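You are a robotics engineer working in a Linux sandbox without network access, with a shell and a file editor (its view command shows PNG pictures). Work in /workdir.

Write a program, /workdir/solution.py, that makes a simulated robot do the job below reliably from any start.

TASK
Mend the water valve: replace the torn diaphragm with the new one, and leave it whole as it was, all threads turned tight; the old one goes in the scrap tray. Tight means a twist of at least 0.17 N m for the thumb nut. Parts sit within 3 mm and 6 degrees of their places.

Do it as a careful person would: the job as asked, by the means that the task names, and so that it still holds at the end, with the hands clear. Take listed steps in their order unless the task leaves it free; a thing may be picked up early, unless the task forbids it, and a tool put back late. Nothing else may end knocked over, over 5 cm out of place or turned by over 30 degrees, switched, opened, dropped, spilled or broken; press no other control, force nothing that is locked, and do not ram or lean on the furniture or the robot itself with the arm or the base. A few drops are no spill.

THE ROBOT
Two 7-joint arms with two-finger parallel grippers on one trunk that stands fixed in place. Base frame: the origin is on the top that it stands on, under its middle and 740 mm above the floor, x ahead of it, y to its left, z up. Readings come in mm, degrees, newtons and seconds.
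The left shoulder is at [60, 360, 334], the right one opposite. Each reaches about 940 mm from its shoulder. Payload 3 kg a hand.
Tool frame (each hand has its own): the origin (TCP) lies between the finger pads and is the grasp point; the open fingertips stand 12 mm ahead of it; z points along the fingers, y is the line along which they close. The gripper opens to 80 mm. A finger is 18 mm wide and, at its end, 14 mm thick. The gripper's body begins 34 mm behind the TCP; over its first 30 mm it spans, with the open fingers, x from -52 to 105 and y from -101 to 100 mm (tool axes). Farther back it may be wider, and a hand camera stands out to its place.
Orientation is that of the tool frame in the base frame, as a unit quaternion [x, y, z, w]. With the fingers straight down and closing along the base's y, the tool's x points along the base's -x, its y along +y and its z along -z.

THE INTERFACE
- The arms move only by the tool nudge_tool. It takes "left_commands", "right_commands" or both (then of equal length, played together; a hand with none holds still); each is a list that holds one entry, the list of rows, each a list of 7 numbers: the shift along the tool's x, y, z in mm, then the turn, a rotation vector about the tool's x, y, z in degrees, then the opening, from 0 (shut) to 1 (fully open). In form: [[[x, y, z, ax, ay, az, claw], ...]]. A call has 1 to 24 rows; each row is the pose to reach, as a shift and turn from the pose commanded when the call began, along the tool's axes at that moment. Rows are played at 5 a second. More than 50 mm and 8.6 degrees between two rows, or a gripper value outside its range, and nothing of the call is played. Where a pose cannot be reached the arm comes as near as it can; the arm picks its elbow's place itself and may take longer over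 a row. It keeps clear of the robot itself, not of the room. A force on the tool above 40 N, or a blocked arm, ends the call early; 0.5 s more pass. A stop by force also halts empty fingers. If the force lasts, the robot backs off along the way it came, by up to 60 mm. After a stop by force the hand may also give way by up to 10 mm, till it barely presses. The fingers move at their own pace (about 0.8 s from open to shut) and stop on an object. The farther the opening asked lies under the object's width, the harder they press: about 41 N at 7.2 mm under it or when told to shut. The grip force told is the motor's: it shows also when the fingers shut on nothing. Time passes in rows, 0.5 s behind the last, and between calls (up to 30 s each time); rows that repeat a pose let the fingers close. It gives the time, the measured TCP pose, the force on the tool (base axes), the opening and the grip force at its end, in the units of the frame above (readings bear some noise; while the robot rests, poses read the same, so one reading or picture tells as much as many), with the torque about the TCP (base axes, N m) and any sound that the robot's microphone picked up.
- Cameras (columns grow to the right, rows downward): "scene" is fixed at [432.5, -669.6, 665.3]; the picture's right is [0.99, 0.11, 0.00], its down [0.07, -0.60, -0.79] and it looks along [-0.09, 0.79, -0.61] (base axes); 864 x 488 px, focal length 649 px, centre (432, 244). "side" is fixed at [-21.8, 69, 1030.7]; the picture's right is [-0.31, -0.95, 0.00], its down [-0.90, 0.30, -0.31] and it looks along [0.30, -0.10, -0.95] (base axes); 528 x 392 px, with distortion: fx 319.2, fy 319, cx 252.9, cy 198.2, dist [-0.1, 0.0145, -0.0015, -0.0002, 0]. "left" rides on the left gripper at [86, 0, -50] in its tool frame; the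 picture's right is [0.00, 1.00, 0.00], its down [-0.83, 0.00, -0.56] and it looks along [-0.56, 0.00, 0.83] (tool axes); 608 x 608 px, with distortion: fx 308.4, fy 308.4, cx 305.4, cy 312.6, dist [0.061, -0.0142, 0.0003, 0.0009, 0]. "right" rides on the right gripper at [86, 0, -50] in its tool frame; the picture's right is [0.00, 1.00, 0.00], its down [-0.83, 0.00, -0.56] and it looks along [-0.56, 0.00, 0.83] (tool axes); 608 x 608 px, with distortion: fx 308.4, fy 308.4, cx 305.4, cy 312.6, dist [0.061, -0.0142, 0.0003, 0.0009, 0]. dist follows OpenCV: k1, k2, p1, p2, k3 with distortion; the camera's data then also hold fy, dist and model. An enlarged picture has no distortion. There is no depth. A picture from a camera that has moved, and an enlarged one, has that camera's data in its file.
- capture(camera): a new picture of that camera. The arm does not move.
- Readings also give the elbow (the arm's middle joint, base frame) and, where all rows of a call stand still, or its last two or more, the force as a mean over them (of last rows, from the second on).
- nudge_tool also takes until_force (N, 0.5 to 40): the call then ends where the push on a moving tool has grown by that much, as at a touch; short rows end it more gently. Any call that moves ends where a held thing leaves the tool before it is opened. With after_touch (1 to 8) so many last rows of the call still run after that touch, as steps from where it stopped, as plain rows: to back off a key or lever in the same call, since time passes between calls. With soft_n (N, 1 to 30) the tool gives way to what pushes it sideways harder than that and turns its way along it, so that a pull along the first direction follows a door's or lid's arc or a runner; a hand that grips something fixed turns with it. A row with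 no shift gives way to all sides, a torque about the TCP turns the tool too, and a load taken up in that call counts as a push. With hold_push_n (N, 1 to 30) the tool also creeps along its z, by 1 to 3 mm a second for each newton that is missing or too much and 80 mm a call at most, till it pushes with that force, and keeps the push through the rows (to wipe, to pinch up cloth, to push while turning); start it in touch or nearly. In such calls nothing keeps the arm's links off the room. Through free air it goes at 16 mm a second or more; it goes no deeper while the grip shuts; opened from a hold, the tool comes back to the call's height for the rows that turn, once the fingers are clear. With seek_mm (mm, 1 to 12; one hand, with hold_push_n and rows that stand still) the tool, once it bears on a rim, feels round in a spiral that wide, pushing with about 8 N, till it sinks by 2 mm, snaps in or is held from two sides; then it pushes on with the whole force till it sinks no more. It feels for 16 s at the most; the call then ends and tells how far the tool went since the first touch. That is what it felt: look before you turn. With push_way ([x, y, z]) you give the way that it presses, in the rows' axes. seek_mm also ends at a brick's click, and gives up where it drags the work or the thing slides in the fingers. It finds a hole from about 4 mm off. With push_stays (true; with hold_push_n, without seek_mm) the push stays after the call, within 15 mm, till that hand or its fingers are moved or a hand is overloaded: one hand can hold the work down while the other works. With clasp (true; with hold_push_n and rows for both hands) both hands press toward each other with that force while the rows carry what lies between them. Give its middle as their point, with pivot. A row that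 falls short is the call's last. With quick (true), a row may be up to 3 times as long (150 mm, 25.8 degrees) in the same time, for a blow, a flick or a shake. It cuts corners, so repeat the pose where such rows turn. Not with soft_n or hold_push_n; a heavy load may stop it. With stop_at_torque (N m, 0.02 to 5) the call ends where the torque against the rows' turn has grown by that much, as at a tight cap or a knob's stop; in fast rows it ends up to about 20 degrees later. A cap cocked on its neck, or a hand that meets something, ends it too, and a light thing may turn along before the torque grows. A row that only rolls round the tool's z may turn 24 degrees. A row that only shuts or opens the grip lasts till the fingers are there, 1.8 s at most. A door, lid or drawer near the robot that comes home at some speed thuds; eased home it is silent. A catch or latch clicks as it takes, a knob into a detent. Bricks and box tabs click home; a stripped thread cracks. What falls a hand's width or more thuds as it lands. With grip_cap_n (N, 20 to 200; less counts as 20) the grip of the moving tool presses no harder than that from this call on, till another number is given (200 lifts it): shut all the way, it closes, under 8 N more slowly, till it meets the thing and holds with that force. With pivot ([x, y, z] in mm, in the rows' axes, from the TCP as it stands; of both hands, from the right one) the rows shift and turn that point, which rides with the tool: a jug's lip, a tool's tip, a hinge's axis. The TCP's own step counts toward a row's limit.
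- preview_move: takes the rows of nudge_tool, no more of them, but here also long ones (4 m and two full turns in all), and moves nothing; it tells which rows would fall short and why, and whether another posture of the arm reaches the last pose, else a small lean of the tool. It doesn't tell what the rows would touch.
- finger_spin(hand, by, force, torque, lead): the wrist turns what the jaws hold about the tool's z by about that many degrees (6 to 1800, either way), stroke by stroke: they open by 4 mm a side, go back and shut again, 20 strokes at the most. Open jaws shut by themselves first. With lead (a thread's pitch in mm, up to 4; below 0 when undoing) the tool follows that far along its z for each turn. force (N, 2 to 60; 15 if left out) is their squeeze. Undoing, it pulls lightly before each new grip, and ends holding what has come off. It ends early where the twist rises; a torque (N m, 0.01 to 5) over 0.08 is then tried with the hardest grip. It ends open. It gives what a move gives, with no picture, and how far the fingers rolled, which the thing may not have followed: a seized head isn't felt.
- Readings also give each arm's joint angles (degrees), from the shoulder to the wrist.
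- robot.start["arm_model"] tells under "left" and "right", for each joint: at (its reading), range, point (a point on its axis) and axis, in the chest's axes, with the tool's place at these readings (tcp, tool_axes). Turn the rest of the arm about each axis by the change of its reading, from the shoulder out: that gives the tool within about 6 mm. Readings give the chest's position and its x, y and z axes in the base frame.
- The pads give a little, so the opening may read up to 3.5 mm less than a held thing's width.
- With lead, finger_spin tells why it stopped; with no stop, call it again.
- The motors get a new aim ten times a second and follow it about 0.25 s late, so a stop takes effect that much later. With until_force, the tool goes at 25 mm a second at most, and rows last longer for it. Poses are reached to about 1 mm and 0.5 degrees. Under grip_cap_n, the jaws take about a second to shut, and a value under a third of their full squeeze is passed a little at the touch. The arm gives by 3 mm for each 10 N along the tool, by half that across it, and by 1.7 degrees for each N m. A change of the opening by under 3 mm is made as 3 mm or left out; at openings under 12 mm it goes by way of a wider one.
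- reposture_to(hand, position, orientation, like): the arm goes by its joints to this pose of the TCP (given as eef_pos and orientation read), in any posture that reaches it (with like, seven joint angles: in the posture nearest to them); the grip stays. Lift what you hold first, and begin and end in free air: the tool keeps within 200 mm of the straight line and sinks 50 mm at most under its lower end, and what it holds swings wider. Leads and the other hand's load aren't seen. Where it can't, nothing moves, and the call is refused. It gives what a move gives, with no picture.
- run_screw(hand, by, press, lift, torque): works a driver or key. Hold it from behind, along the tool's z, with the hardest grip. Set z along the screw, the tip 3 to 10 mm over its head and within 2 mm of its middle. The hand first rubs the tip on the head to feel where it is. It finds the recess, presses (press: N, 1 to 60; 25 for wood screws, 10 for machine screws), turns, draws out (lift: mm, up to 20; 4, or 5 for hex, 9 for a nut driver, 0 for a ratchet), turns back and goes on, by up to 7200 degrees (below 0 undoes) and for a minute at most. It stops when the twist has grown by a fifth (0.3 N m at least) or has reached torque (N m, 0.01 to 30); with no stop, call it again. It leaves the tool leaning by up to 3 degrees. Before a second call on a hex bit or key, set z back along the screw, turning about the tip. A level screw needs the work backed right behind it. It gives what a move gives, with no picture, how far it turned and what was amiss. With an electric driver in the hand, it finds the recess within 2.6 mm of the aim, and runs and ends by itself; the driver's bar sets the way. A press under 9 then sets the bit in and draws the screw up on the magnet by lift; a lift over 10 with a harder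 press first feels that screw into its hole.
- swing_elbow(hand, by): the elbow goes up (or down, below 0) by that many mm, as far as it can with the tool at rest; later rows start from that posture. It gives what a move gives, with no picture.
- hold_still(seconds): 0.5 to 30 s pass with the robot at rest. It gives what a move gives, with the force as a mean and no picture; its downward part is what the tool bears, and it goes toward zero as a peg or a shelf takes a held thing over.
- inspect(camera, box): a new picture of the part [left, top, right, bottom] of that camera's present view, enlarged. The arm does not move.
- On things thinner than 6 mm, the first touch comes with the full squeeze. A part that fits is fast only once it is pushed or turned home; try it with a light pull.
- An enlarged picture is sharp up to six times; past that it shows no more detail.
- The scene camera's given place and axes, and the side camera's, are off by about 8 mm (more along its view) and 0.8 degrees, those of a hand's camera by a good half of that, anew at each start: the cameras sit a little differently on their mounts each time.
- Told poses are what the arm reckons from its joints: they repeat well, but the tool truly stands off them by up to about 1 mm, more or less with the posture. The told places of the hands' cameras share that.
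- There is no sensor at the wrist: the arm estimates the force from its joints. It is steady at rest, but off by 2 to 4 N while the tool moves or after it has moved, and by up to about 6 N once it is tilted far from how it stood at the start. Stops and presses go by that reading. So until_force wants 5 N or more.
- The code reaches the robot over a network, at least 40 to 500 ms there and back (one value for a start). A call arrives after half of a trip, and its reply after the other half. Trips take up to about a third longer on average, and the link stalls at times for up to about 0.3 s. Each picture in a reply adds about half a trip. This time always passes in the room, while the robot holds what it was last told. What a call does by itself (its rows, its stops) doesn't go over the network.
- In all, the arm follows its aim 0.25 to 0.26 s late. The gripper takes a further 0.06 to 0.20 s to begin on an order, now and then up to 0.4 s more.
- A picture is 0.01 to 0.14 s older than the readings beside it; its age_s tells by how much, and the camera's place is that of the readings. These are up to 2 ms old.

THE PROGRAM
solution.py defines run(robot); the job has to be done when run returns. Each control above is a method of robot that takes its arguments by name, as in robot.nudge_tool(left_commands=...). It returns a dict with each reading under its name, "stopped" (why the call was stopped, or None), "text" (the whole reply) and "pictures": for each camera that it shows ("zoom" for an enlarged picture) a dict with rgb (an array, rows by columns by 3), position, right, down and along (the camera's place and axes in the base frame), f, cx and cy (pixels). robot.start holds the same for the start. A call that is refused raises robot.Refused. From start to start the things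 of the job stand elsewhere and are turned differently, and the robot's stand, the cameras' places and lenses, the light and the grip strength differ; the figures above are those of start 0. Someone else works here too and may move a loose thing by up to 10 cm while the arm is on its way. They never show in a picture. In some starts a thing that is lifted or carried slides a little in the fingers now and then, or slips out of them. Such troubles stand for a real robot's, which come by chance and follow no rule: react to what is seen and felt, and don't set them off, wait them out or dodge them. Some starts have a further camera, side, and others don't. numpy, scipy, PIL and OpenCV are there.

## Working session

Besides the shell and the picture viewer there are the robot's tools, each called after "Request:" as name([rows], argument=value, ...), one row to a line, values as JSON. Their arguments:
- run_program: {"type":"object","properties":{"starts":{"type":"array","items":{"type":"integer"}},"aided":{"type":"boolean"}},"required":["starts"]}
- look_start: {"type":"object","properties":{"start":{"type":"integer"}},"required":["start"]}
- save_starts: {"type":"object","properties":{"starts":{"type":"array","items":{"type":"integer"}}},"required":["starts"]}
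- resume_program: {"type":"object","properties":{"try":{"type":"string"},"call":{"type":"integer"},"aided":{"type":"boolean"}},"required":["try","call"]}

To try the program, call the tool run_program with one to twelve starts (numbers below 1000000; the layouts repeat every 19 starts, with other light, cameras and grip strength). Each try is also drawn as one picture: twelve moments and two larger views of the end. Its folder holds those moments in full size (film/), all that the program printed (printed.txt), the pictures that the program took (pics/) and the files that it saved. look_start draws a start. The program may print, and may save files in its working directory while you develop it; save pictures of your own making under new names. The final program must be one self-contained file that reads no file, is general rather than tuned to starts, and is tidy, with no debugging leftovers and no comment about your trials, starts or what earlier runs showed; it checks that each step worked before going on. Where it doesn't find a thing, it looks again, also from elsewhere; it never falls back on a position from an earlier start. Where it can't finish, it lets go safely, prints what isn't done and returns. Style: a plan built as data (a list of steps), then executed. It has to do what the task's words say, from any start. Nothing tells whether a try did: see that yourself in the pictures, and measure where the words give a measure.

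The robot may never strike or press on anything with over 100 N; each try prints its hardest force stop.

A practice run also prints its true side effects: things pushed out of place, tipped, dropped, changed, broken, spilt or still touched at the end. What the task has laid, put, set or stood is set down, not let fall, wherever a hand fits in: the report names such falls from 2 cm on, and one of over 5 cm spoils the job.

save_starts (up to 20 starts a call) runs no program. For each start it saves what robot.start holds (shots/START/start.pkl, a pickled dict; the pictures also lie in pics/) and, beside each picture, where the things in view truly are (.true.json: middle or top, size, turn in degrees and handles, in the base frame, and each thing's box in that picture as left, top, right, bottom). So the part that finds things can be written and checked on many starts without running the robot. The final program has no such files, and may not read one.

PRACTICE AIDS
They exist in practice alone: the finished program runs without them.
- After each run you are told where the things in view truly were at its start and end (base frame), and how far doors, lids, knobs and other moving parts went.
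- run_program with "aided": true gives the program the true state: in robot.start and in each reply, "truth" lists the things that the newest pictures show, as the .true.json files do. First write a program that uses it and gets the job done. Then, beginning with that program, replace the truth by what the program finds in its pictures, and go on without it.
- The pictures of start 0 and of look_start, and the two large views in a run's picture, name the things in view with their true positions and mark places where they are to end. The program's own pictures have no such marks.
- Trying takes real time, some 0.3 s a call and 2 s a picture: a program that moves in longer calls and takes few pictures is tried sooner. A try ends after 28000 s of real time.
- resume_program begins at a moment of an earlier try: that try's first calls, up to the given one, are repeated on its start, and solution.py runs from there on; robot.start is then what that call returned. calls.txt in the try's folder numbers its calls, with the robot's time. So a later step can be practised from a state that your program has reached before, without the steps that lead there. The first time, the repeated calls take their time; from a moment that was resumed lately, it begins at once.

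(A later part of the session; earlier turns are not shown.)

```bash
cd /workdir && cat src/30_vision.py
```

```text
# ---------------------------------------------------------------- seeing

TINTS = {  # hue, how far from it, least and most saturation
    "any": (0, 180, 0, 1), "grey": (0, 180, 0, 0.3),
    "red": (0, 18, 0.4, 1), "orange": (24, 13, 0.48, 1), "brass": (45, 20, 0.3, 1)}
DIRECTIONS = 8    # edges are sorted into this many directions
COARSE = 4        # pixels to a cell of a depth map
GOOD = 0.5        # share of a thing's outline that has to be found in a picture

# How far a thing may be from where it is expected: mm along and degrees about its own axes.
STANDING = (20, 20, 0.2, 0.1, 0.1, 10)
SEATED = (3, 3, 1, 1, 1, 2)
HELD = (2, 2, 2, 3, 3, 4)
UNSURE = (20, 20, 10, 2, 2, 10)
ANYHOW = (5, 5, 5, 15, 15, 15)

# Turns that point z every way, some 20 degrees apart.
ALL_WAYS = [pose(turn=heading * UP) @ pose(turn=(tilt, 0, 0)) for tilt in range(0, 181, 20)
            for heading in np.arange(0, 360, 360 / max(1, round(18 * np.sin(np.radians(tilt)))))]


class View:
    """A picture of a hand camera. The mount is the camera's true pose in its told frame."""

    def __init__(self, picture, mount, white, blockers):
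        self.told = pose(picture["position"])
        axes = np.array([picture["right"], picture["down"], picture["along"]]).T
        self.told[:3, :3] = Rotation.from_matrix(axes).as_matrix()
        self.mount, self.blockers = mount, blockers
        self.focal = np.array([picture["f"], picture.get("fy", picture["f"])])
        self.principal = np.array([picture["cx"], picture["cy"]]) - 0.5
        self.distortion = np.array(picture.get("dist", np.zeros(5)), float)
        image = picture["rgb"] / white
        self.image = cv2.GaussianBlur((image * (115 / image.mean())).astype(np.float32), (0, 0), 0.8)
        self.size = np.array(self.image.shape[1::-1])

    @property
    def pose(self):
        return self.told @ self.mount

    @property
    def eye(self):
        return self.pose[:3, 3]

    def scale(self, point):
        """Pixels to a millimetre at a point."""
        return self.focal[0] / length(point - self.eye)

    def project(self, points):
        """Pixels and depths of points."""
        local = apply(inverse(self.pose), points)
        depth = np.maximum(local[..., 2], 1e-3)
        x, y = np.clip(local[..., 0] / depth, -3, 3), np.clip(local[..., 1] / depth, -3, 3)
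        if self.distortion.any():
            k1, k2, p1, p2, k3 = self.distortion
            r = np.minimum(x * x + y * y, 2.2)
            gain = 1 + r * (k1 + r * (k2 + r * k3)) + 2 * p1 * y + 2 * p2 * x
            x, y = x * gain + p2 * r, y * gain + p1 * r
        return np.stack([x, y], -1) * self.focal + self.principal, depth

    def normals(self, points, tangents):
        along = unit(self.project(points + 0.1 * tangents)[0] - self.project(points)[0])
        return along[:, ::-1] * (-1, 1)

    def depth_map(self, things):
        """Depth of the nearest of these things, or of the hand's own fingers, over the picture."""
        columns, rows = self.size // COARSE
        pixels = (grid(range(rows), range(columns))[:, ::-1] + 0.5) * COARSE
        flat = cv2.undistortPoints(((pixels - self.principal) / self.focal)[None], np.eye(3), self.distortion)
        ways = np.c_[flat.reshape(-1, 2), np.ones(len(pixels))] @ self.pose[:3, :3].T
        depths, directions = np.full(len(ways), np.inf), unit(ways)
        for thing in things:
            near = length(np.cross(directions, thing.centre - self.eye)) < thing.radius
            depths[near] = np.minimum(depths[near], thing.entry(thing.pose, self.eye, ways[near]))
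        return depths.reshape(rows, columns)

    @cached_property
    def gradients(self):
        return gradients_of(self.image)

    @cached_property
    def grain(self):
        """The gradient that noise alone gives."""
        return max(0.35, np.percentile(np.hypot(*map(length, self.gradients))[::3, ::3], 35))

    def tinted(self, tint):
        """A mask of the pixels that have a tint."""
        hue, saturation, _ = cv2.split(cv2.cvtColor(self.image + 4, cv2.COLOR_RGB2HSV))
        middle, spread, least, most = TINTS[tint]
        return np.uint8((np.abs((hue - middle + 180) % 360 - 180) <= spread) & (least <= saturation) & (saturation <= most))


class Clues:
    """The gradients of a view that tell of a thing, and the zone where its edges may lie."""

    def __init__(self, view, thing):
        mask = view.tinted(thing.tint)
        self.zone, self.grain, self.gradients = cv2.dilate(mask, np.ones((7, 7))), view.grain, view.gradients
        if thing.plain:
            self.gradients = gradients_of(cv2.GaussianBlur(np.float32(np.dstack([50 * mask] * 3)), (0, 0), 1.5))

    def edges(self):
        """Edge pixels in the zone, and the direction bin of every pixel."""
        strongest = np.hypot(*self.gradients).argmax(2)[..., None]
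        dx, dy = (np.take_along_axis(gradient, strongest, 2)[..., 0] for gradient in self.gradients)
        found = cv2.Canny((dx * 50).astype(np.int16), (dy * 50).astype(np.int16),
                          50 * (0.6 + self.grain), 50 * (1.5 + 2 * self.grain), L2gradient=True)
        return found * self.zone > 0, direction_bin(dx, dy)


def gradients_of(image):
    return [cv2.Sobel(image, cv2.CV_32F, dx, 1 - dx) / 8 for dx in (1, 0)]


def direction_bin(dx, dy):
    return np.round(np.arctan2(dy, dx) / np.pi * DIRECTIONS).astype(int) % DIRECTIONS


@dataclass
class Sighting:
    pose: np.ndarray
    support: float = 0.0   # share of the edges in view that lie on edges of the picture
    in_view: float = 0.0   # share of the outline that is in view
    evidence: float = 0.0  # grows with the length of the picture's edges that the pose accounts for

    @property
    def merit(self):
        return self.support * min(1.0, 0.4 + 1.5 * self.in_view)

    def __lt__(self, other):
        return self.merit < other.merit


class Finder:
    """Finds one thing in some views, given the other things that may hide it."""

    def __init__(self, thing, views, others):
        self.thing, self.views, self.others = thing, views, others
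        self.depths = {view: view.depth_map(others + view.blockers) for view in views}
        self.clues = {view: Clues(view, thing) for view in views}

    def visible(self, view, points):
        """Whole pixels of points, and which of them are in the picture and not hidden."""
        pixels, depth = view.project(points)
        inside = ((pixels > 3) & (pixels < view.size - 5)).all(-1)
        x, y = np.moveaxis(np.where(inside[..., None], pixels + 0.5, 0).astype(int), -1, 0)
        front = self.depths[view][y // COARSE, x // COARSE]
        return x, y, inside & (depth * (1 - 6 / view.focal[0]) - 3 < front)

    @cached_property
    def fresh_edges(self):
        """For each view the edges of the thing's tint, by direction, that no other thing accounts for."""
        result = {}
        for view in self.views:
            found, direction = self.clues[view].edges()
            known = np.zeros((DIRECTIONS,) + found.shape, np.uint8)
            for other in self.others:
                points, tangents = other.outline(other.pose, view.eye, max(0.5, 2.5 / view.scale(other.centre)))
                x, y, shown = self.visible(view, points)
                for shift in (-1, 0, 1):
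                    bins = (direction_bin(*view.normals(points, tangents).T) + shift) % DIRECTIONS
                    known[bins[shown], y[shown], x[shown]] = 1
            result[view] = np.array([found & (direction == index) & ~cv2.dilate(layer, np.ones((5, 5))).astype(bool)
                                     for index, layer in enumerate(known)])
        return result

    @cached_property
    def edge_distances(self):
        return {view: np.array([cv2.distanceTransform((~layer).astype(np.uint8), cv2.DIST_L2, 3)
                                for layer in edges | np.roll(edges, 1, 0) | np.roll(edges, -1, 0)])
                for view, edges in self.fresh_edges.items()}

    def likely_centres(self, centres, count):
        """Those centres round which all views show fresh edges in all directions."""
        total, weight = np.zeros(len(centres)), np.full(len(centres), 0.5)
        for view, edges in self.fresh_edges.items():
            x, y, shown = self.visible(view, centres)
            reach = (0.9 * self.thing.radius * view.scale(centres) + 2).astype(int)
            (x0, x1), (y0, y1) = (np.clip([at - reach, at + reach], 0, size) for at, size in zip((x, y), view.size))
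            for layer in edges:
                sums = cv2.integral(layer.astype(np.uint8))
                inside = sums[y1, x1] - sums[y0, x1] - sums[y1, x0] + sums[y0, x0]
                total += shown * np.tanh(inside / (0.6 * reach)) / DIRECTIONS
            weight += shown
        return centres[np.argsort(-total / weight)[:count]]

    def rank(self, centres, turns, step, count):
        """The best distinct poses among all that put the thing's middle at a centre with one of the turns."""
        thing = self.thing
        hits, tries = np.zeros((2, len(turns), len(centres)))
        cells = np.unique(np.round((centres - centres.mean(0))[:, :2] / max(110, thing.radius)), axis=0,
                          return_inverse=True)[1].ravel()
        for cell, (index, turn), view in itertools.product(np.unique(cells), enumerate(turns), self.views):
            members = cells == cell
            middle = centres[members].mean(0)
            points, tangents = thing.outline(pose(middle) @ turn @ pose(-thing.middle), view.eye, thing.radius / 5)
            x, y, shown = self.visible(view, centres[members, None] + (points - middle))
            gaps = self.edge_distances[view][direction_bin(*view.normals(points, tangents).T), y, x].clip(max=1e3)
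            hits[index, members] += (shown / (1 + (gaps / max(1.5, 0.7 * step * view.scale(middle))) ** 2)).sum(1)
            tries[index, members] += 0.75 * shown.sum(1) + 0.25 * len(points)
        scores, best = hits / (tries + 1), []
        rotations = np.array(turns)[:, :3, :3].reshape(-1, 9)
        while len(best) < count and scores.max() > 0:
            index, place = np.unravel_index(scores.argmax(), scores.shape)
            best.append(pose(centres[place]) @ turns[index] @ pose(-thing.middle))
            alike = length(rotations - rotations[index]) < 0.6
            scores[np.ix_(alike, length(centres - centres[place]) < 2.5 * step)] = 0
        return best

    def match(self, view, at, reach):
        """Pairs the outline at a pose with the picture's edges within reach (pixels) of it."""
        scale = view.scale(apply(at, self.thing.middle))
        points, tangents = self.thing.outline(at, view.eye, max(self.thing.radius / 40, 4 / scale))
        shown = self.visible(view, points)[2]
        points, tangents = points[shown], tangents[shown]
        if not len(points):
            return points, np.zeros((0, 2)), np.zeros(0), np.zeros(0), len(shown)
        normals, offsets = view.normals(points, tangents), span(reach + 1, 0.5)
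        along = normals[:, ::-1] * (1, -1)
        probes = view.project(points)[0][:, None] + offsets[:, None] * normals[:, None]
        dx, dy = (sum(cv2.remap(gradient, (probes + shift * along[:, None]).astype(np.float32), None, cv2.INTER_CUBIC)
                      for shift in (-1, 1)) / 2 for gradient in self.clues[view].gradients)
        across, lengthwise = (length(dx * way[:, :1, None] + dy * way[:, 1:, None]) for way in (normals, along))
        before, here, after = across[:, :-2], across[:, 1:-1], across[:, 2:]
        peaks = (here > before) & (here >= after) & (here > 0.5 + 1.3 * view.grain) & (here > 2 * lengthwise[:, 1:-1])
        zone = cv2.remap(self.clues[view].zone, probes[:, 1:-1].astype(np.float32), None, cv2.INTER_NEAREST)
        strength = zone * peaks * here / (here + 2 + 2 * view.grain)
        pick = np.arange(len(points)), (strength * np.exp(-(offsets[1:-1] / reach) ** 2)).argmax(1)
        bend = np.minimum(before[pick] - 2 * here[pick] + after[pick], -1e-6)
        gaps = offsets[1:-1][pick[1]] + np.clip(0.25 * (before[pick] - after[pick]) / bend, -0.5, 0.5)
        return points, normals, gaps, strength[pick], len(shown)

    def fit(self, start, spread, reach):
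        """Draws a pose onto the edges, from reach (mm) away.

        The spread tells how far (mm, degrees; own axes) the thing may plausibly be from the start.
        """
        at, stiffness = start, np.diag(1 / np.square(np.array(spread, float)))
        for share in (1, 0.7, 0.45, 0.25, 0.12, 0, 0):
            offset = inverse(start) @ at
            matrix, pull = stiffness.copy(), -stiffness @ np.r_[offset[:3, 3], turn_of(offset)]
            on_edge = shown = total = 0
            for view in self.views:
                scale = view.scale(apply(at, self.thing.middle))
                pixels = max(2.0, (5 if self.thing.plain else 0.4) * scale, share * reach * scale)
                points, normals, gaps, strength, count = self.match(view, at, pixels)
                levers = np.radians(points - at[:3, 3])
                shifts = [0 * points + axis for axis in at[:3, :3].T] + [np.cross(axis, levers) for axis in at[:3, :3].T]
                slopes = ((view.project(points + 0.1 * np.array(shifts))[0] - view.project(points)[0]) * normals).sum(2) * 10
                weights = strength / (1 + (gaps / (0.3 * pixels)) ** 2) ** 2 / (0.3 * pixels) ** 2 / 4
                matrix += slopes * weights @ slopes.T
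                pull += slopes @ (weights * gaps)
                on_edge += ((strength > 0) & (np.abs(gaps) < 0.5 * pixels)).sum()
                shown, total = shown + len(points), total + count
            change = np.linalg.solve(matrix, pull)
            at = at @ pose(change[:3], change[3:])
        support = on_edge / (shown + 3)
        return Sighting(at, support, shown / (total + 1), on_edge * support ** 2)

    def near(self, guess, reach, spread, yaws=(0,), rolls=(0,), rise=0.0):
        """The best sighting within reach (mm) beside a guess, and within rise above or below it."""
        step = min(reach / 4, self.thing.radius / 12)
        centres = apply(guess, self.thing.middle) + grid(span(reach, step), span(reach, step), span(rise, step))
        if len(centres) > 3000:
            centres = self.likely_centres(centres, 3000)
        turns = [pose(turn=yaw * UP) @ turn_only(guess) @ pose(turn=(roll, 0, 0)) for yaw in yaws for roll in rolls]
        starts = self.rank(centres, turns, step, 4 if reach < 25 else 10)
        best = max(self.fit(start, spread, 1.5 * step) for start in [guess] + starts)
        if step > 2.5:
            finer = self.near(best.pose, step, spread, span(3 * (len(yaws) > 1), 1.5), rise=min(rise, step))
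            return max(best, finer)
        for _ in range(2):
            best = max(best, self.fit(best.pose, spread, 3))
        return best

    def any_way(self, place, reach):
        """The best sighting within reach (mm) of a place on the table, however the part lies there.

        Its round core is found first, and then its turn about the core's axis.
        """
        part, core = self.thing, Finder(self.thing.core, self.views, self.others)
        step = core.thing.radius / 5.5
        centres = place + grid(span(reach, step), span(reach, step), np.arange(7, 115, step))
        gaps = clearance(centres, self.others)
        centres = core.likely_centres(centres[(gaps > -4) & (gaps < core.thing.radius)], 4000)
        nudges = [pose(turn=turn) for turn in grid(span(8, 8), span(8, 8), [0])]
        sightings = [Sighting(part.pose)]
        for start in core.rank(centres, ALL_WAYS, step, 16):
            around = apply(start, part.middle) + grid(*[span(step, step / 3)] * 3)
            for at in core.rank(around, [turn_only(start) @ nudge for nudge in nudges], step / 2, 1):
                at = core.fit(at, ANYHOW, step).pose
                spins = [turn_only(at) @ pose(turn=yaw * UP) for yaw in part.yaws]
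                sightings += [self.fit(spun, ANYHOW, step / 2) for spun in self.rank(apply(at, [part.middle]), spins, step / 2, 1)]
        return max(sightings, key=lambda seen: seen.evidence * (clearance(apply(seen.pose, part.skin), self.others).min() > -5))


def solve_mount(told, seen):
    """The camera's mount and the valve's pose from its told poses and the valve as seen from each; and the misfit."""
    first = told[0] @ seen[0]

    def errors(x):
        mount, at = pose(x[:3], x[3:6]), first @ pose(x[6:9], x[9:])
        offsets = [inverse(at) @ camera @ mount @ valve for camera, valve in zip(told, seen)]
        return np.concatenate([offset[:3, 3] for offset in offsets] + [turn_of(offset) for offset in offsets]
                              + [x[:3] / 30, x[3:6] / 2, [10 * (at[2, 3] - RIM_HEIGHT)]])

    x = least_squares(errors, np.zeros(12), loss="soft_l1", f_scale=0.5).x
    return pose(x[:3], x[3:6]), first @ pose(x[6:9], x[9:]), length(errors(x)[:3 * len(told)]) / len(told) ** 0.5
```

```bash
cd /workdir && cat src/40_arm.py src/50_bench.py
```

```text
# ---------------------------------------------------------------- an arm with its hand and camera

FULL_OPENING = 80.0
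PADS_GIVE = 1.2
CRUISE = 345.0        # at this height of the TCP a hand clears all that stands on the table
REACH = (335, 780)    # from the shoulder, seen from above: nearer, the arm folds up
WRIST = Cylinder(52, -60, 115).skin(25)
JOINT_MARGINS = np.array([10, 10, 10, 5, 10, 8, 32])
WORK_CENTRE = np.array([280.0, 0.0, 0.0])  # of the part of the table that both arms reach


class Arm:
    def __init__(self, robot, name):
        self.robot, self.name = robot, name
        self.load = self.grip = None  # the part in the fingers, and its pose in the tool frame
        self.load_width = 0.0
        self.read(robot.start)
        self.opening = min(self.width, FULL_OPENING)
        model, picture = robot.start["arm_model"][name], robot.start["pictures"][name]
        chest = pose(robot.start["chest position"])
        chest[:3, :3] = np.transpose(robot.start["chest axes"])
        self.axes, self.points = unit(model["axis"] @ chest[:3, :3].T), apply(chest, model["point"])
        self.ranges, self.shoulder = np.array(model["range"]), self.points[0]
        self.first_joints, self.first_pose = self.joints, self.pose
        outward = np.sign(self.shoulder[1])
        self.hub, self.ahead, self.aside = (
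            hand_down(place * (1, 1, 0) + CRUISE * UP, self.easy_yaw(place))
            for place in (WORK_CENTRE, self.shoulder + (390, 50 * outward, 0), self.shoulder + (60, 370 * outward, 0)))
        self.mount, self.white = pose(), None
        self.first_view = View(picture, self.mount, 128, [])

    # ------------------------------------------------------------ kinematics

    def links(self, joints):
        """How each link has moved since the start, at these joint angles."""
        turns = [pose(point, axis * angle) @ pose(-point)
                 for axis, point, angle in zip(self.axes, self.points, joints - self.first_joints)]
        return np.array(list(itertools.accumulate(turns, np.matmul)))

    def tool_at(self, joints):
        return self.links(joints)[-1] @ self.first_pose

    def wrist_at(self, joints):
        """Points on the wrist's housing, which bulges on the side that faces the other arm."""
        inward = -np.sign(self.shoulder[1]) * self.axes[5]
        frame = pose(self.points[5])
        frame[:3, :3] = np.c_[np.cross(self.axes[4], inward), self.axes[4], inward]
        return apply(self.links(joints)[4] @ frame, WRIST)

    def posture(self, tool):
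        """The joint angles that reach a tool pose with the elbow up, or None."""
        joints = np.array([0.0, 0, 0, 120, 0, 60, 0])
        upright = np.diag([0, 0, 0.02, 0, 0.01, 0, 0])
        for _ in range(25):
            links = self.links(joints)
            at = links[-1] @ self.first_pose
            axes = np.einsum("nij,nj->ni", links[:, :3, :3], self.axes)
            levers = at[:3, 3] - [apply(link, point) for link, point in zip(links, self.points)]
            slopes = np.c_[np.radians(np.cross(axes, levers)), 5 * axes].T
            error = np.r_[tool[:3, 3] - at[:3, 3], 5 * turn_of(tool @ inverse(at))]
            change = np.linalg.lstsq(np.vstack([slopes, upright]), np.r_[error, -upright @ joints], rcond=None)[0]
            joints += change * min(1, 40 / (np.abs(change).max() + 1e-9))
            if length(error) < 0.5 and np.abs(change).max() < 1:
                middle = self.ranges[6].mean()
                joints[6] = middle + (joints[6] - middle + 180) % 360 - 180
                room = np.minimum(joints - self.ranges[:, 0], self.ranges[:, 1] - joints)
                return joints if (room > JOINT_MARGINS).all() else None
        return None

    def ease(self, point):
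        """How far a point lies inside the ring that the arm works in."""
        distance = length(point[:2] - self.shoulder[:2])
        return min(distance - REACH[0], REACH[1] - distance)

    def easy_yaw(self, point):
        """The hand's yaw over a point that has the wrist in the middle of its range."""
        x, y, _ = point - self.shoulder
        return np.degrees(np.arctan2(y, x)) + np.sign(self.shoulder[1]) * self.ranges[6].mean()

    # ------------------------------------------------------------ the load

    def take(self, part, width):
        self.load, self.load_width, self.grip = part, self.width, inverse(self.pose) @ part.pose
        if part.soft:
            part.squash = inverse(self.grip) @ np.diag([1, (self.width + PADS_GIVE) / width, 1, 1]) @ self.grip

    @property
    def bulk(self):
        """Points all over the hand and its load, in the tool frame."""
        load = [apply(self.grip, self.load.skin)] if self.load else []
        return np.vstack([PALM, finger_points(round(self.width))] + load)

    def release(self):
        if self.load:
            self.load.squash, self.load = pose(), None

    # ------------------------------------------------------------ moving

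    def read(self, reply):
        self.pose = pose(reply[self.name + "_eef_pos"])
        self.pose[:3, :3] = Rotation.from_quat(reply[self.name + "_orientation"]).as_matrix()
        self.joints, self.width = np.array(reply[self.name + "_joint angles"]), reply[self.name + "_width"]
        if self.load:
            self.load.pose = self.pose @ self.grip
            if self.width < self.load_width - 5:
                part = self.load
                part.sure = False
                self.release()
                raise Setback(f"the {part.name} slipped out of the fingers")
        return reply["stopped"]

    def play(self, rows, **options):
        """Plays rows of shift and turn, and tells why they were stopped, if they were."""
        rows = [[*map(float, row), self.opening / FULL_OPENING] for row in rows]
        return self.read(self.robot.nudge_tool(**{self.name + "_commands": [rows]}, **options))

    def rows_to(self, path):
        rows, last = [], np.zeros(3)
        for step in inverse(self.pose) @ np.array(path):
            turn = turn_of(step)
            last = min(turn, turn - 360 * unit(turn), key=lambda same: length(same - last))
            rows.append(np.r_[step[:3, 3], last])
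        return rows

    def can_follow(self, path):
        rows = [[*map(float, row), 1.0] for row in self.rows_to(path[::-1 - len(path) // 24][::-1])]
        return "every row is in reach" in self.robot.preview_move(**{self.name + "_commands": [rows]})["text"]

    def follow(self, waypoints, pace):
        """Goes through free air; the pace is in mm a row."""
        while waypoints:
            path = [step for start, goal in zip([self.pose] + waypoints, waypoints)
                    for step in between(start, goal, pace)]
            if self.play(self.rows_to(path[:24])):
                raise Setback(f"the {self.name} arm was stopped on its way")
            waypoints = path[24:]

    def settle(self, goal, pace=10):
        """Goes straight to a pose and trims what is left."""
        for _ in range(4):
            error = inverse(self.pose) @ goal
            if length(error[:3, 3]) < 0.35 and length(turn_of(error)) < 0.5:
                break
            self.follow([goal], pace)

    def feel(self, goal, force=6):
        """Goes slowly toward a pose, and tells whether it met something."""
        pace = max(2.5, length(goal[:3, 3] - self.pose[:3, 3]) / 23)
        return bool(self.play(self.rows_to(between(self.pose, goal, pace)), until_force=force))

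    def press(self, way, seek):
        """Presses lightly along a way; the tool gives way sideways, or feels round as wide as seek (mm)."""
        options = {"seek_mm": seek + 1} if seek else {"soft_n": 2}
        self.play(np.zeros((10, 6)), hold_push_n=8, push_way=(way @ self.pose[:3, :3]).tolist(), **options)

    def open_to(self, opening, gently=False):
        """Sets the fingers, and from now on how hard they may squeeze."""
        self.opening = min(opening, FULL_OPENING)
        self.play(np.zeros((1, 6)), grip_cap_n=20 if gently else 200)

    def roll(self, angle, opening, sink=0.0):
        """Sets the fingers, then rolls round the tool's axis while sinking along it."""
        self.opening = opening
        return self.play(np.outer(steps(0, 1, 23.5 / max(abs(angle), 1)), [0, 0, sink, 0, 0, angle]))

    @property
    def wound(self):
        """How far the tool is rolled from the middle of the wrist's range."""
        return np.sign(self.axes[6] @ self.first_pose[:3, 2]) * (self.joints[6] - self.ranges[6].mean())

    def wind(self, angle, opening):
        if self.roll(angle - self.wound, opening):
            raise Setback(f"the {self.name} wrist was stopped")

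    def meets_twist(self, torque):
        """Grips what is between the fingers, turns it a little, and tells whether it withstood a torque."""
        reason = self.read(self.robot.finger_spin(hand=self.name, by=60, force=40, torque=torque, lead=PITCH))
        self.opening = self.width
        return "rose to the torque" in (reason or "")

    def swing_to(self, *stops):
        """Rises clear of everything, then goes by the joints from stop to stop, with the elbow up."""
        if self.pose[2, 3] < CRUISE - 5:
            self.follow([raised(self.pose, CRUISE - self.pose[2, 3])], 40)
        for tool in stops:
            self.read(self.robot.reposture_to(hand=self.name, position=tool[:3, 3].tolist(),
                                              orientation=Rotation.from_matrix(tool[:3, :3]).as_quat().tolist(),
                                              like=self.posture(tool).tolist()))

    def rest(self):
        self.swing_to(self.ahead, self.aside)

    # ------------------------------------------------------------ the camera

    def view(self, centre=None, radius=None):
        """A new picture: the whole view, or enlarged round a point."""
        if centre is None or self.white is None:
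            picture = self.robot.capture(camera=self.name)["pictures"][self.name]
            if self.white is None:
                table = picture["rgb"][:len(picture["rgb"]) // 4]
                self.white = np.median(table.reshape(-1, 3), axis=0)
        if centre is not None:
            point, size = apply(self.first_pose @ inverse(self.pose), centre), self.first_view.size
            half = int(np.clip(1.1 * radius * self.first_view.scale(point), size.min() / 12, size.min() / 2))
            middle = np.clip(self.first_view.project(point)[0].astype(int), half, size - half)
            box = np.r_[middle - half, middle + half].tolist()
            picture = self.robot.inspect(camera=self.name, box=box)["pictures"]["zoom"]
        return View(picture, self.mount, self.white, [Thing("hand", fingers(self.width) + [HAND_BODY], pose=self.pose)])


# ---------------------------------------------------------------- what is where, and getting about

SLACK = 11   # the fingers open by this much more than a part is wide


class Bench:
    """The things and the arms. One arm works at a time while the other rests aside."""

    def __init__(self, robot):
        self.arms = {name: Arm(robot, name) for name in ("left", "right")}
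        self.arm = None
        self.mast, self.trunk = mast(), robot_body([arm.shoulder for arm in self.arms.values()])
        self.body, self.frame, self.tray = valve_body(), valve_frame(), scrap_tray()
        self.parts = [valve_cover(), thumb_nut("first nut", -STUD_Y), thumb_nut("second nut", STUD_Y), push_plate(),
                      diaphragm("torn diaphragm", "grey", True), diaphragm("new diaphragm", "red", False)]
        self.things = [self.body, self.frame, leaflet(), self.tray] + self.parts
        self.taken = []         # spots where something was felt that should not be there
        self.tried = []         # tool poses of the grips that have come to nothing since the last good one
        self.disturbed = False  # a mishap may have shifted the parts in the open valve

    def others(self, *left_out):
        return [thing for thing in self.things if thing.sure and thing not in left_out]

    @property
    def valve(self):
        return Group([self.body] + [part for part in self.parts if part.seated])

    # ------------------------------------------------------------ moving

    def use(self, arm):
        """Hands the work to an arm, or brings its elbow back if that has strayed."""
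        if self.arm not in (None, arm):
            self.withdraw()
        if self.arm is None:
            self.arm = arm
            arm.swing_to(arm.ahead, arm.hub)
        elif abs(arm.joints[2]) > 35:
            arm.swing_to(arm.hub)

    def withdraw(self):
        if self.arm:
            self.travel(self.arm.hub)
            self.arm.rest()
            self.arm = None

    def best_arm(self, *points):
        """The arm that reaches all the points most easily, or else the first of them."""
        def merit(arm):
            ease = min(arm.ease(point) for point in points)
            return (ease > 0, min(ease, 60) if ease > 0 else arm.ease(points[0]), arm is self.arm)
        return max(self.arms.values(), key=merit)

    def has_room(self, tool, opening, part, margin, room=headroom):
        """Whether the arm reaches a pose, with such room between the hand and all things but the part."""
        tips, palm, others = apply(tool, finger_points(opening)), apply(tool, PALM), self.others(part)
        if (tips[:, 2].min() < 1.5 or palm[:, 2].min() < 5 or room(tips, others, 1.5) < 0
                or room(palm, others, margin) < 0 or self.trunk.distance(palm).min() < margin):
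            return False
        joints = self.arm.posture(tool)
        if joints is None:
            return False
        wrist = self.arm.wrist_at(joints)
        return min(wrist[:, 2].min() - 15, headroom(wrist, others, 15), self.mast.distance(wrist).min() - 20) > 0

    def route(self, goal):
        """Waypoints up, across and down to a pose, no higher than need be; None if the robot is in the way."""
        arm, last = self.arm, self.arm.posture(goal)
        if last is None:
            return None
        hub = arm.posture(hand_down(WORK_CENTRE + 130 * UP))
        for vias in ([], [np.r_[hub[:6], arm.joints[6]], np.r_[hub[:6], last[6]]]):
            corners, track = [arm.joints] + vias + [last], [arm.pose]
            for start, end in zip(corners, corners[1:]):
                track += [arm.tool_at(start + share * (end - start))
                          for share in steps(0, 1, 7 / (np.abs(end - start).max() + 1))[1:]]
            track[-1] = goal
            samples = [step for start, end in zip(track, track[1:]) for step in between(start, end, 20)]
            height = max(arm.pose[2, 3], goal[2, 3])
            for step in samples:
                points = apply(step, arm.bulk)
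                height = max(height, step[2, 3] - min(headroom(points, self.others(arm.load), 10), points[:, 2].min() - 10))
            track, samples = ([raised(step, height - step[2, 3]) for step in poses] for poses in (track, samples))
            if all(self.trunk.distance(apply(step, PALM)).min() > 4 for step in samples):
                return track + [goal]
        return None

    def travel(self, goal, beyond=()):
        """Goes to a pose if the arm can get there, and on through the poses beyond. Tells whether it went."""
        route = self.route(goal)
        if route is None or not self.arm.can_follow(route + list(beyond)):
            return False
        self.arm.follow(route, 20 if self.arm.load else 40)
        return True

    # ------------------------------------------------------------ looking

    def finder(self, thing, views):
        return Finder(thing, views, self.others(*thing.members) + [self.trunk])

    def find(self, thing, views, reach, spread, least=GOOD, **search):
        """Looks for a thing round its believed pose, and notes where it is. Tells whether it was seen."""
        return self.note(thing, self.finder(thing, views).near(thing.pose, reach, spread, **search), least)

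    def note(self, thing, sighting, least):
        if sighting.merit < least:
            return False
        for member, offset in thing.members.items():
            member.pose, member.sure = sighting.pose @ offset, True
        if thing is self.arm.load:
            self.arm.grip = inverse(self.arm.pose) @ thing.pose
        return True

    def close_view(self, thing):
        return self.arm.view(apply(thing.pose, thing.middle), min(thing.radius, 65 if isinstance(thing, Group) else 90) + 10)

    def look(self, thing):
        """Takes a close look at a thing that should be where it is believed to be."""
        views = [self.close_view(thing)]
        if thing is self.arm.load:
            yaws = span(6 * thing.keyed, 6)
            return (self.find(thing, views, 5, HELD, 0.65, rise=5, yaws=yaws)
                    or self.find(thing, views, 10, ANYHOW, rise=10, yaws=yaws))
        if isinstance(thing, Group):
            return self.find(thing, views, 5, SEATED, 0.35, rise=2, rolls=span(2, 1))
        if thing in self.valve.members:
            return self.find(thing, views, 5, SEATED, rise=2)
        if thing.standing:
            thing.pose = pose(thing.pose[:3, 3] * (1, 1, 0), yaw_of(thing.pose) * UP)
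            return self.find(thing, views, max(9, thing.radius / 4), STANDING)
        return self.find(thing, views, 6, ANYHOW, rise=4)

    def lookouts(self, place, height, yaws):
        """Stops over a place at each of the yaws, or as near to it as the hand has room."""
        for yaw in yaws:
            for position in np.linspace(place + height * UP, self.arm.hub[:3, 3], 6):
                lookout = hand_down(position, yaw)
                if self.has_room(lookout, FULL_OPENING, self.arm.load, 15) and self.travel(lookout):
                    yield lookout
                    break

    def scan(self, thing, point, reach, height):
        """The best sighting of a thing within reach of a point, from three sides."""
        place = point * (1, 1, 0)
        if not self.arm.load:
            self.use(self.best_arm(place))
        yaws = self.arm.easy_yaw(place) + np.copysign(100, self.arm.wound) * span(1, 1)
        finder = self.finder(thing, [self.arm.view(point, reach + thing.radius) for _ in self.lookouts(place, height, yaws)])
        upright = finder.near(pose(place), reach, STANDING, thing.yaws)
        if upright.merit > 0.75 or thing not in self.parts:
            return upright
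        seated = finder.near(raised(self.body.pose @ pose(thing.seat), thing.thread), 8, ANYHOW, rise=5)
        return max(upright, seated, finder.any_way(place, reach), key=lambda sighting: sighting.evidence)

    def search(self, thing):
        """Finds a thing that is not where it was: round that place first, then all over the table."""
        last, centre = thing.pose, thing.centre * (1, 1, 0) + 20 * UP
        places = WORK_CENTRE + grid((-150, 50, 250), span(400, 200), [20])
        for place in [centre] + sorted(places, key=lambda place: length(place - centre)):
            sighting = self.scan(thing, place, 130, 200)
            if 0.3 < sighting.merit < 0.75:
                sighting = self.scan(thing, apply(sighting.pose, thing.middle), 25, 140)
            if self.note(thing, sighting, 0.55):
                if thing.pose[:3, 1] @ last[:3, 1] < 0:
                    thing.pose = thing.pose @ pose(turn=180 * UP)
                return
        raise Failure(f"the {thing.name} was not found")
```

```bash
cd /workdir && cat src/60_job.py
```

```text
# ---------------------------------------------------------------- the steps of the job

STROKE = 258.0                  # degrees that the wrist turns a nut at a time
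FEED = PITCH * STROKE / 360     # how far the nut travels in a stroke
TIGHT = 0.3                     # N m that a nut is tried with, well over the 0.17 that it must have
DROP = 50                       # from this height a part is lowered by feel
HOVER = 40                      # from this far the fingers go for a part


@dataclass
class Choice:
    """A pose for the tool, the pose from which it goes straight there, and the width between the pads."""
    hover: np.ndarray
    tool: np.ndarray
    width: float
    slack: float = SLACK

    @property
    def opening(self):
        return min(round(self.width) + self.slack, FULL_OPENING)

    def way_back(self):
        yield self.tool
        yield from between(self.tool, self.hover, 8)


class Job(Bench):
    def clear_hands(self):
        for arm in self.arms.values():
            arm.rest()

    # ------------------------------------------------------------ getting to know the scene

    def find_valve(self):
        self.use(self.best_arm(WORK_CENTRE))
        self.body.pose, self.frame.pose = pose(WORK_CENTRE + RIM_HEIGHT * UP), pose(WORK_CENTRE)
        for part in self.parts:
            part.pose = self.body.pose @ pose(part.seat)
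        for _ in self.lookouts(WORK_CENTRE, CRUISE, (0, -20, 45, 110, 180, -110)):
            whole = Group([*self.valve.members, self.frame])
            if self.find(whole, [self.arm.view()], 260, UNSURE, yaws=span(85, 10)):
                return
        raise Failure("the valve was not found")

    def calibrate(self, arm):
        """Finds how a hand's camera sits on its mount, from views of the valve from all round."""
        self.use(arm)
        centre = self.body.pose[:3, 3] * (1, 1, 0)
        centre += max(0, 15 - arm.ease(centre)) * unit((centre - arm.shoulder) * (1, 1, 0))
        views, seen = [], []
        self.travel(hand_down(centre + 130 * UP, arm.easy_yaw(centre)))
        for angle in span(130, 65):
            arm.wind(angle, FULL_OPENING)
            view = self.close_view(self.valve)
            if self.find(self.valve, [view], 20 if len(views) < 3 else 6, UNSURE, rise=10):
                views.append(view)
                seen.append(inverse(view.pose) @ self.body.pose)
                arm.mount, at, misfit = solve_mount([view.told for view in views], seen)
                self.note(self.valve, Sighting(at), 0)
        if len(views) < 4 or misfit > 1.0:
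            raise Setback(f"the views of the {arm.name} camera do not agree")
        self.frame.pose = pose(at[:3, 3] * (1, 1, 0), yaw_of(at) * UP)
        arm.wind(0, FULL_OPENING)

    def survey(self, *things):
        views = []
        for _ in self.lookouts(WORK_CENTRE - (60, 0, 0), CRUISE, (20, -10, 60, 110, 180, -110)):
            views.append(self.arm.view())
            for thing in things:
                if len(views) > 1 and not thing.sure:
                    thing.pose = pose(WORK_CENTRE)
                    self.find(thing, views[-3:], 420, STANDING, least=0.6, yaws=thing.yaws)
            if all(thing.sure for thing in things):
                break
        for thing in things:
            self.locate(thing)

    def locate(self, thing):
        if not thing.sure:
            self.search(thing)
            if thing in self.parts:
                thing.seated = self.in_place(thing, thing.thread)

    def offset(self, part):
        """The part's pose as seen from its place in the whole valve."""
        return inverse(self.body.pose @ pose(part.seat)) @ part.pose

    def in_place(self, part, play=0.0):
        """Whether a part is in its place, or at most the play above it."""
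        offset = self.offset(part)
        return (length(offset[:2, 3]) < 2.5 and -2.5 < offset[2, 3] < play + 2.5 and tilt_of(offset) < 4
                and (not part.keyed or abs(yaw_of(offset)) < 4))

    def check(self, part):
        """Looks at a part that should be at hand, and finds it if it is not."""
        if part.seated:
            self.look(self.valve)
        part.sure = self.look(part)
        part.seated = part.sure and self.in_place(part, part.thread)
        self.locate(part)

    # ------------------------------------------------------------ picking up and setting down

    def awkwardness(self, tool):
        """Small for a hand that is square to the valve, so that it sees both studs, and has its wrist at ease."""
        easy = hand_down(tool[:3, 3], self.arm.easy_yaw(tool[:3, 3]))
        return 3 * abs(tool[:3, 0] @ self.body.pose[:3, 1]) - tool[:3, 0] @ easy[:3, 0] / 2

    def approach(self, part, choices):
        """Goes to the hover pose of the first choice that has room, and gives that choice."""
        for margin, choice in itertools.product((12, 4), choices):
            if (all(self.has_room(step, choice.opening, part, margin, leeway) for step in choice.way_back())
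                    and self.has_room(choice.hover, choice.opening, self.arm.load, margin)
                    and self.travel(choice.hover, [choice.tool])):
                return choice
        return None

    def holds(self, part):
        """Rows of cost, tool pose and width for the proper holds on a part; those along its axis cost least."""
        holds = list(itertools.islice(part.holds(), 1 if part.seated else None))
        for spin in range(0, 360, 15):
            turn = pose(turn=spin * UP)
            upright = (self.body.pose if part.keyed else part.pose) @ turn @ holds[0][1]
            if not part.keyed or self.arm.posture(upright) is not None:
                cost = self.awkwardness(upright)
                yield from ((lean + cost, part.pose @ turn @ tool, width) for lean, tool, width in holds)

    def choices(self, grips, slack):
        """The grips from above, the cheapest first, and those last that are like one that came to nothing."""
        def cost(grip):
            return grip[0] + 25 * sum(length((tried - grip[1])[:3, :3].ravel()) < 0.9 for tried in self.tried)
        return [Choice(tool @ pose(-HOVER * UP), tool, width, slack)
                for _, tool, width in sorted(grips, key=cost) if tool[2, 2] < -0.5]

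    def enclose(self, part, goal=None):
        """Brings the open fingers round a part, and gives its width between them."""
        self.use(self.best_arm(part.centre, part.centre if goal is None else goal))
        choice = (self.approach(part, self.choices(self.holds(part), SLACK))
                  or not part.seated and self.approach(part, self.choices(part.pinches(), SLACK // 2)))
        if not choice:
            raise Failure(f"there is no room to grip the {part.name}")
        self.tried.append(choice.tool)
        target = apply(inverse(part.pose), choice.tool[:3, 3])
        if part.seated:
            self.look(self.valve)
        if not self.look(part):
            part.sure = part.seated = False
            raise Setback(f"the {part.name} is not where it was")
        tool = pose(apply(part.pose, target)) @ turn_only(choice.tool)
        self.arm.open_to(choice.opening)
        self.arm.follow([tool @ pose((10 - HOVER) * UP)], 10)
        if self.arm.feel(tool, force=10):
            self.back_off()
            raise Setback(f"the fingers met something on their way to the {part.name}")
        self.arm.settle(tool)
        return choice.width

    def grip(self, part, width):
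        opening = self.arm.opening
        self.arm.open_to(0)
        if not width / 3 < self.arm.width < width + 2:
            self.arm.open_to(opening)
            self.back_off()
            raise Setback(f"the fingers missed the {part.name}")
        self.arm.take(part, width)
        part.seated = False

    def way_out(self, part):
        """The steepest direction in which the hand can take a gripped part from among the other things."""
        others = self.others(part)
        points = apply(self.arm.pose, self.arm.bulk)
        gaps = clearance(points, others)
        points = points[(gaps > 1) & (gaps < HOVER)]
        return max((turn[:3, 2] for turn in ALL_WAYS if turn[2, 2] > 0),
                   key=lambda way: min(0, clearance(points + steps(0, HOVER, 4)[:, None, None] * way, others).min()))

    def pick(self, part, goal=None):
        if self.arm.load not in (None, part):
            self.set_aside(self.arm.load)
        self.locate(part)
        if part.thread:
            self.unscrew(part)
        if self.arm.load is None:
            seated = part.seated
            self.grip(part, self.enclose(part, goal))
            low = self.arm.pose
            if self.arm.feel(moved(low, (part.lead_in + 4) * UP if seated else HOVER * self.way_out(part)), force=15):
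                self.arm.feel(low)
                self.let_go()
                self.check(part)
                raise Setback(f"the {part.name} was caught")
        self.tried.clear()

    def back_off(self):
        self.arm.follow([self.arm.pose @ pose(-HOVER * UP)], 15)

    def let_go(self):
        self.arm.release()
        self.arm.open_to(self.arm.width + SLACK)
        self.back_off()

    def free_fingers(self):
        """Lowers whatever the shut fingers may still hold onto what is below, and lets it go."""
        arm = self.arm
        if arm and arm.opening == 0:
            arm.release()
            arm.open_to(0)
            if arm.width > 2:
                arm.feel(raised(arm.pose, min(0, 16 - arm.pose[2, 3])))
            self.let_go()

    def free_spots(self, part, goal):
        """Poses on the bare table with room for the part and for fingers round it, the nearest first."""
        turn = pose(turn=yaw_of(self.body.pose) * UP)
        spots = WORK_CENTRE + grid(span(200, 12), span(400, 12), [0])
        footprint = apply(turn, part.skin[::len(part.skin) // 60]) * (1, 1, 0) + 2 * UP
        for thing in self.others(part) + self.taken + [self.trunk]:
            spots = spots[thing.distance(spots[:, None] + footprint).min(1) > (32 if thing in self.parts else 18)]
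        arms = [self.arm, self.best_arm(goal)]
        spots = [spot for spot in spots if all(arm.ease(spot) > 15 for arm in arms)]
        spots = [moved(turn, spot) for spot in sorted(spots, key=lambda spot: length(spot - part.centre))[:400:5]]
        height, width = part.hold
        return [spot for spot in spots
                if any(self.has_room(spot @ hand_down(height * UP, yaw), width + SLACK, part, 20) for yaw in (0, 180, 135, -135))]

    def ways_down(self, part, spots):
        """Choices for setting the held part down on one of the spots, as upright as the hand allows."""
        hold = inverse(self.arm.grip)
        hand = apply(hold, np.vstack([PALM + 4 * UP, finger_points(round(self.arm.width) + SLACK)]))
        for tilt in range(0, 180, 3):
            at = pose(turn=tilt * unit(np.cross(UP, hold[:3, 2])))
            at = raised(at, -apply(at, part.skin)[:, 2].min())
            if apply(at, hand)[:, 2].min() > 2.5:
                break
        tools = [tool for spot in spots
                 for tool in sorted((spot @ pose(turn=yaw * UP) @ at @ hold for yaw in part.free_yaws), key=self.awkwardness)]
        return [Choice(raised(tool, DROP), tool, self.arm.width) for tool in tools]

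    def set_down(self, part, tool):
        """Lowers the held part by feel to where the tool has this pose, and lets it go."""
        self.arm.feel(raised(tool, -8))
        if self.arm.pose[2, 3] > tool[2, 3] + 10:
            self.taken.append(Thing("taken spot", [Cylinder(25, 0, 10)], pose=pose(part.centre * (1, 1, 0))))
            self.arm.follow([raised(tool, DROP)], 15)
            raise Setback(f"something lies where the {part.name} was to go")
        self.let_go()
        self.check(part)

    def set_aside(self, part, goal=None):
        self.pick(part)
        self.look(part)
        spots = self.free_spots(part, self.body.centre if goal is None else goal)
        choice = self.approach(part, self.ways_down(part, spots))
        if choice is None:
            raise Failure(f"there is no free place for the {part.name}")
        self.set_down(part, choice.tool)
        if not part.standing:
            raise Setback(f"the {part.name} does not stand upright yet")

    def scrap(self, part):
        tray = self.tray
        self.locate(tray)
        self.pick(part, tray.centre)
        self.look(part)
        choice = self.approach(part, self.ways_down(part, [raised(tray.pose, TRAY_FLOOR)]))
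        if choice is None:
            self.set_aside(part, tray.centre)
            raise Setback(f"the {part.name} has to be gripped anew")
        expected = tray.centre
        tray.sure = self.look(tray)
        if not tray.sure:
            raise Setback(f"the {tray.name} is not where it was")
        tool = moved(choice.tool, tray.centre - expected)
        self.arm.follow([raised(tool, DROP - 10)], 10)
        self.set_down(part, tool)
        if not self.in_tray(part):
            raise Setback(f"the {part.name} is not in the {tray.name}")

    def in_tray(self, part):
        return (np.abs(apply(inverse(self.tray.pose), part.centre)) < (35, 25, 25)).all()

    # ------------------------------------------------------------ fitting parts

    def line_up(self, part, mate):
        """Brings the held part to just over its place, or over the top of the mate that it goes onto."""
        for _ in range(3):
            self.look(self.valve)
            self.look(part)
            shift = apply(self.offset(mate), 2 * mate.middle) * (1, 1, 0) if mate else np.zeros(3)
            spin = 0 if part.keyed else yaw_of(self.offset(part))
            goal = self.body.pose @ pose(part.seat + shift + (part.lead_in + 3) * UP, spin * UP)
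            miss = length(goal[:3, 3] - part.pose[:3, 3])
            self.arm.settle(goal @ inverse(self.arm.grip))
            if miss < 1.2:
                break

    def lower_home(self, part, mate):
        """Lowers the held part into its place, feeling round if it does not go. Tells whether it went."""
        arm = self.arm
        for attempt in range(4):
            self.line_up(part, mate)
            over, down = arm.pose, -self.body.pose[:3, 2]
            arm.feel(moved(over, (part.lead_in + 6 - part.thread) * down))
            if self.offset(part)[2, 3] > part.thread + 1.5:
                arm.press(down, seek=attempt)
            if self.offset(part)[2, 3] < part.thread + 1.5:
                return True
            arm.follow([over], 5)
        return False

    def review(self, part, *under):
        """Looks at the uppermost part in the open valve, on which something may have fallen."""
        self.use(self.best_arm(self.body.centre))
        self.travel(hand_down(self.body.pose[:3, 3] + 80 * UP, self.arm.easy_yaw(self.body.centre)))
        self.check(part)
        if not part.seated:
            self.fit(part, *under)
        self.disturbed = False

    def fit(self, part, *under):
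        """Puts a part in its place, on the parts that must lie under it (the uppermost first)."""
        if self.arm.load is not part:
            self.locate(part)
            if part.seated:
                return
            if not part.standing:
                self.set_aside(part)
            if under and self.disturbed:
                self.review(*under)
        self.pick(part, self.body.centre)
        arm = self.arm
        tools = sorted((self.body.pose @ pose(part.seat, yaw * UP) @ inverse(arm.grip) for yaw in part.free_yaws),
                       key=self.awkwardness)
        choices = [Choice(raised(tool, part.lead_in + 13), tool, arm.width) for tool in tools if tilt_of(tool) > 148]
        if not (self.approach(part, choices) and self.lower_home(part, under[0] if under else None)):
            self.set_aside(part)
            raise Setback(f"the {part.name} has to be gripped anew")
        self.let_go()
        part.seated = True
        self.check(part)
        if not part.seated:
            raise Setback(f"the {part.name} does not sit in its place")

    # ------------------------------------------------------------ the thumb nuts

    def turn_nut(self, nut, way, travel):
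        """Turns a nut down (way 1) or up (way -1) stroke by stroke, and ends with the fingers open round it.

        Going down, the fingers squeeze so gently that they slide round the nut once it is home.
        """
        arm, width = self.arm, nut.hold[1]
        arm.open_to(width + SLACK, gently=way > 0)
        for _ in range(int(max(travel, 0) / FEED + 1.7)):
            sink = min(way * FEED, max(0, self.offset(nut)[2, 3]))
            arm.wind(-way * STROKE / 2, width + SLACK)
            if way > 0:
                arm.open_to(width - 9, gently=True)
            if arm.roll(way * STROKE, width - 9, sink):
                break
            nut.pose = nut.pose @ pose(-sink * UP)
        arm.open_to(width + SLACK)

    def unscrew(self, nut):
        self.locate(nut)
        if not nut.seated:
            return
        width = self.enclose(nut)
        arm = self.arm
        self.turn_nut(nut, -1, nut.thread - self.offset(nut)[2, 3])
        self.grip(nut, width)
        low = arm.pose
        stuck = arm.feel(raised(low, 5), force=8)
        self.look(self.valve)
        self.look(nut)
        if stuck or self.offset(nut)[2, 3] < nut.thread + 2.5:
            arm.feel(low)
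            self.let_go()
            nut.seated = True
            raise Setback(f"the {nut.name} is still on its thread")

    def tighten(self, nut):
        self.locate(nut)
        if not nut.seated:
            self.fit(nut)
        self.enclose(nut)
        self.turn_nut(nut, 1, 1.25 * self.offset(nut)[2, 3])
        self.arm.wind(0, self.arm.opening)
        tight = self.arm.meets_twist(TIGHT)
        self.back_off()
        self.check(nut)
        if not (tight and self.in_place(nut)):
            raise Setback(f"the {nut.name} is not tight yet")

    # ------------------------------------------------------------ the last look

    def check_scrap(self, part):
        self.use(self.best_arm(self.tray.centre))
        place = self.tray.centre * (1, 1, 0)
        next(self.lookouts(place, 120, self.arm.easy_yaw(place) + span(90, 45)), None)
        self.tray.sure = self.look(self.tray)
        self.check(part)
        self.locate(self.tray)
        if not self.in_tray(part):
            self.scrap(part)


PLAN = [
    (Job.clear_hands,),
    (Job.find_valve,),
    (Job.calibrate, "left"),
    (Job.calibrate, "right"),
    (Job.survey, "leaflet", "scrap tray", "new diaphragm"),
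    (Job.unscrew, "first nut"),
    (Job.set_aside, "first nut"),
    (Job.unscrew, "second nut"),
    (Job.set_aside, "second nut"),
    (Job.set_aside, "cover"),
    (Job.set_aside, "push plate"),
    (Job.scrap, "torn diaphragm"),
    (Job.fit, "new diaphragm"),
    (Job.fit, "push plate", "new diaphragm"),
    (Job.fit, "cover", "push plate", "new diaphragm"),
    (Job.fit, "first nut"),
    (Job.tighten, "first nut"),
    (Job.fit, "second nut"),
    (Job.tighten, "second nut"),
    (Job.tighten, "first nut"),
    (Job.check_scrap, "torn diaphragm"),
    (Job.withdraw,),
]
ATTEMPTS = 15


def describe(step):
    return " ".join([step[0].__name__.replace("_", " "), *step[1:2]])


def take_step(job, step):
    named = {item.name: item for item in [*job.things, *job.arms.values()]}
    job.tried.clear()
    for _ in range(ATTEMPTS):
        try:
            if job.arm and not job.arm.load:
                job.free_fingers()
            return step[0](job, *(named[name] for name in step[1:]))
        except Setback as setback:
            print(f"{describe(step)}: {setback}")
            job.disturbed = True
    raise Failure("too many setbacks")


def give_up(job, robot):
    """Sets down what is held and takes the hands away, as far as that can be done."""
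    load = job.arm and job.arm.load
    for step in ([(Job.set_aside, load.name)] if load else []) + [(Job.free_fingers,), (Job.withdraw,)]:
        try:
            take_step(job, step)
        except (Failure, robot.Refused) as failure:
            print(f"{describe(step)}: {failure}")


def run(robot):
    job = Job(robot)
    for index, step in enumerate(PLAN):
        try:
            take_step(job, step)
        except (Failure, robot.Refused) as failure:
            print(f"Stopped: {failure}. Not done: {'; '.join(map(describe, PLAN[index:]))}.")
            give_up(job, robot)
            return
    print("The valve is mended.")
```

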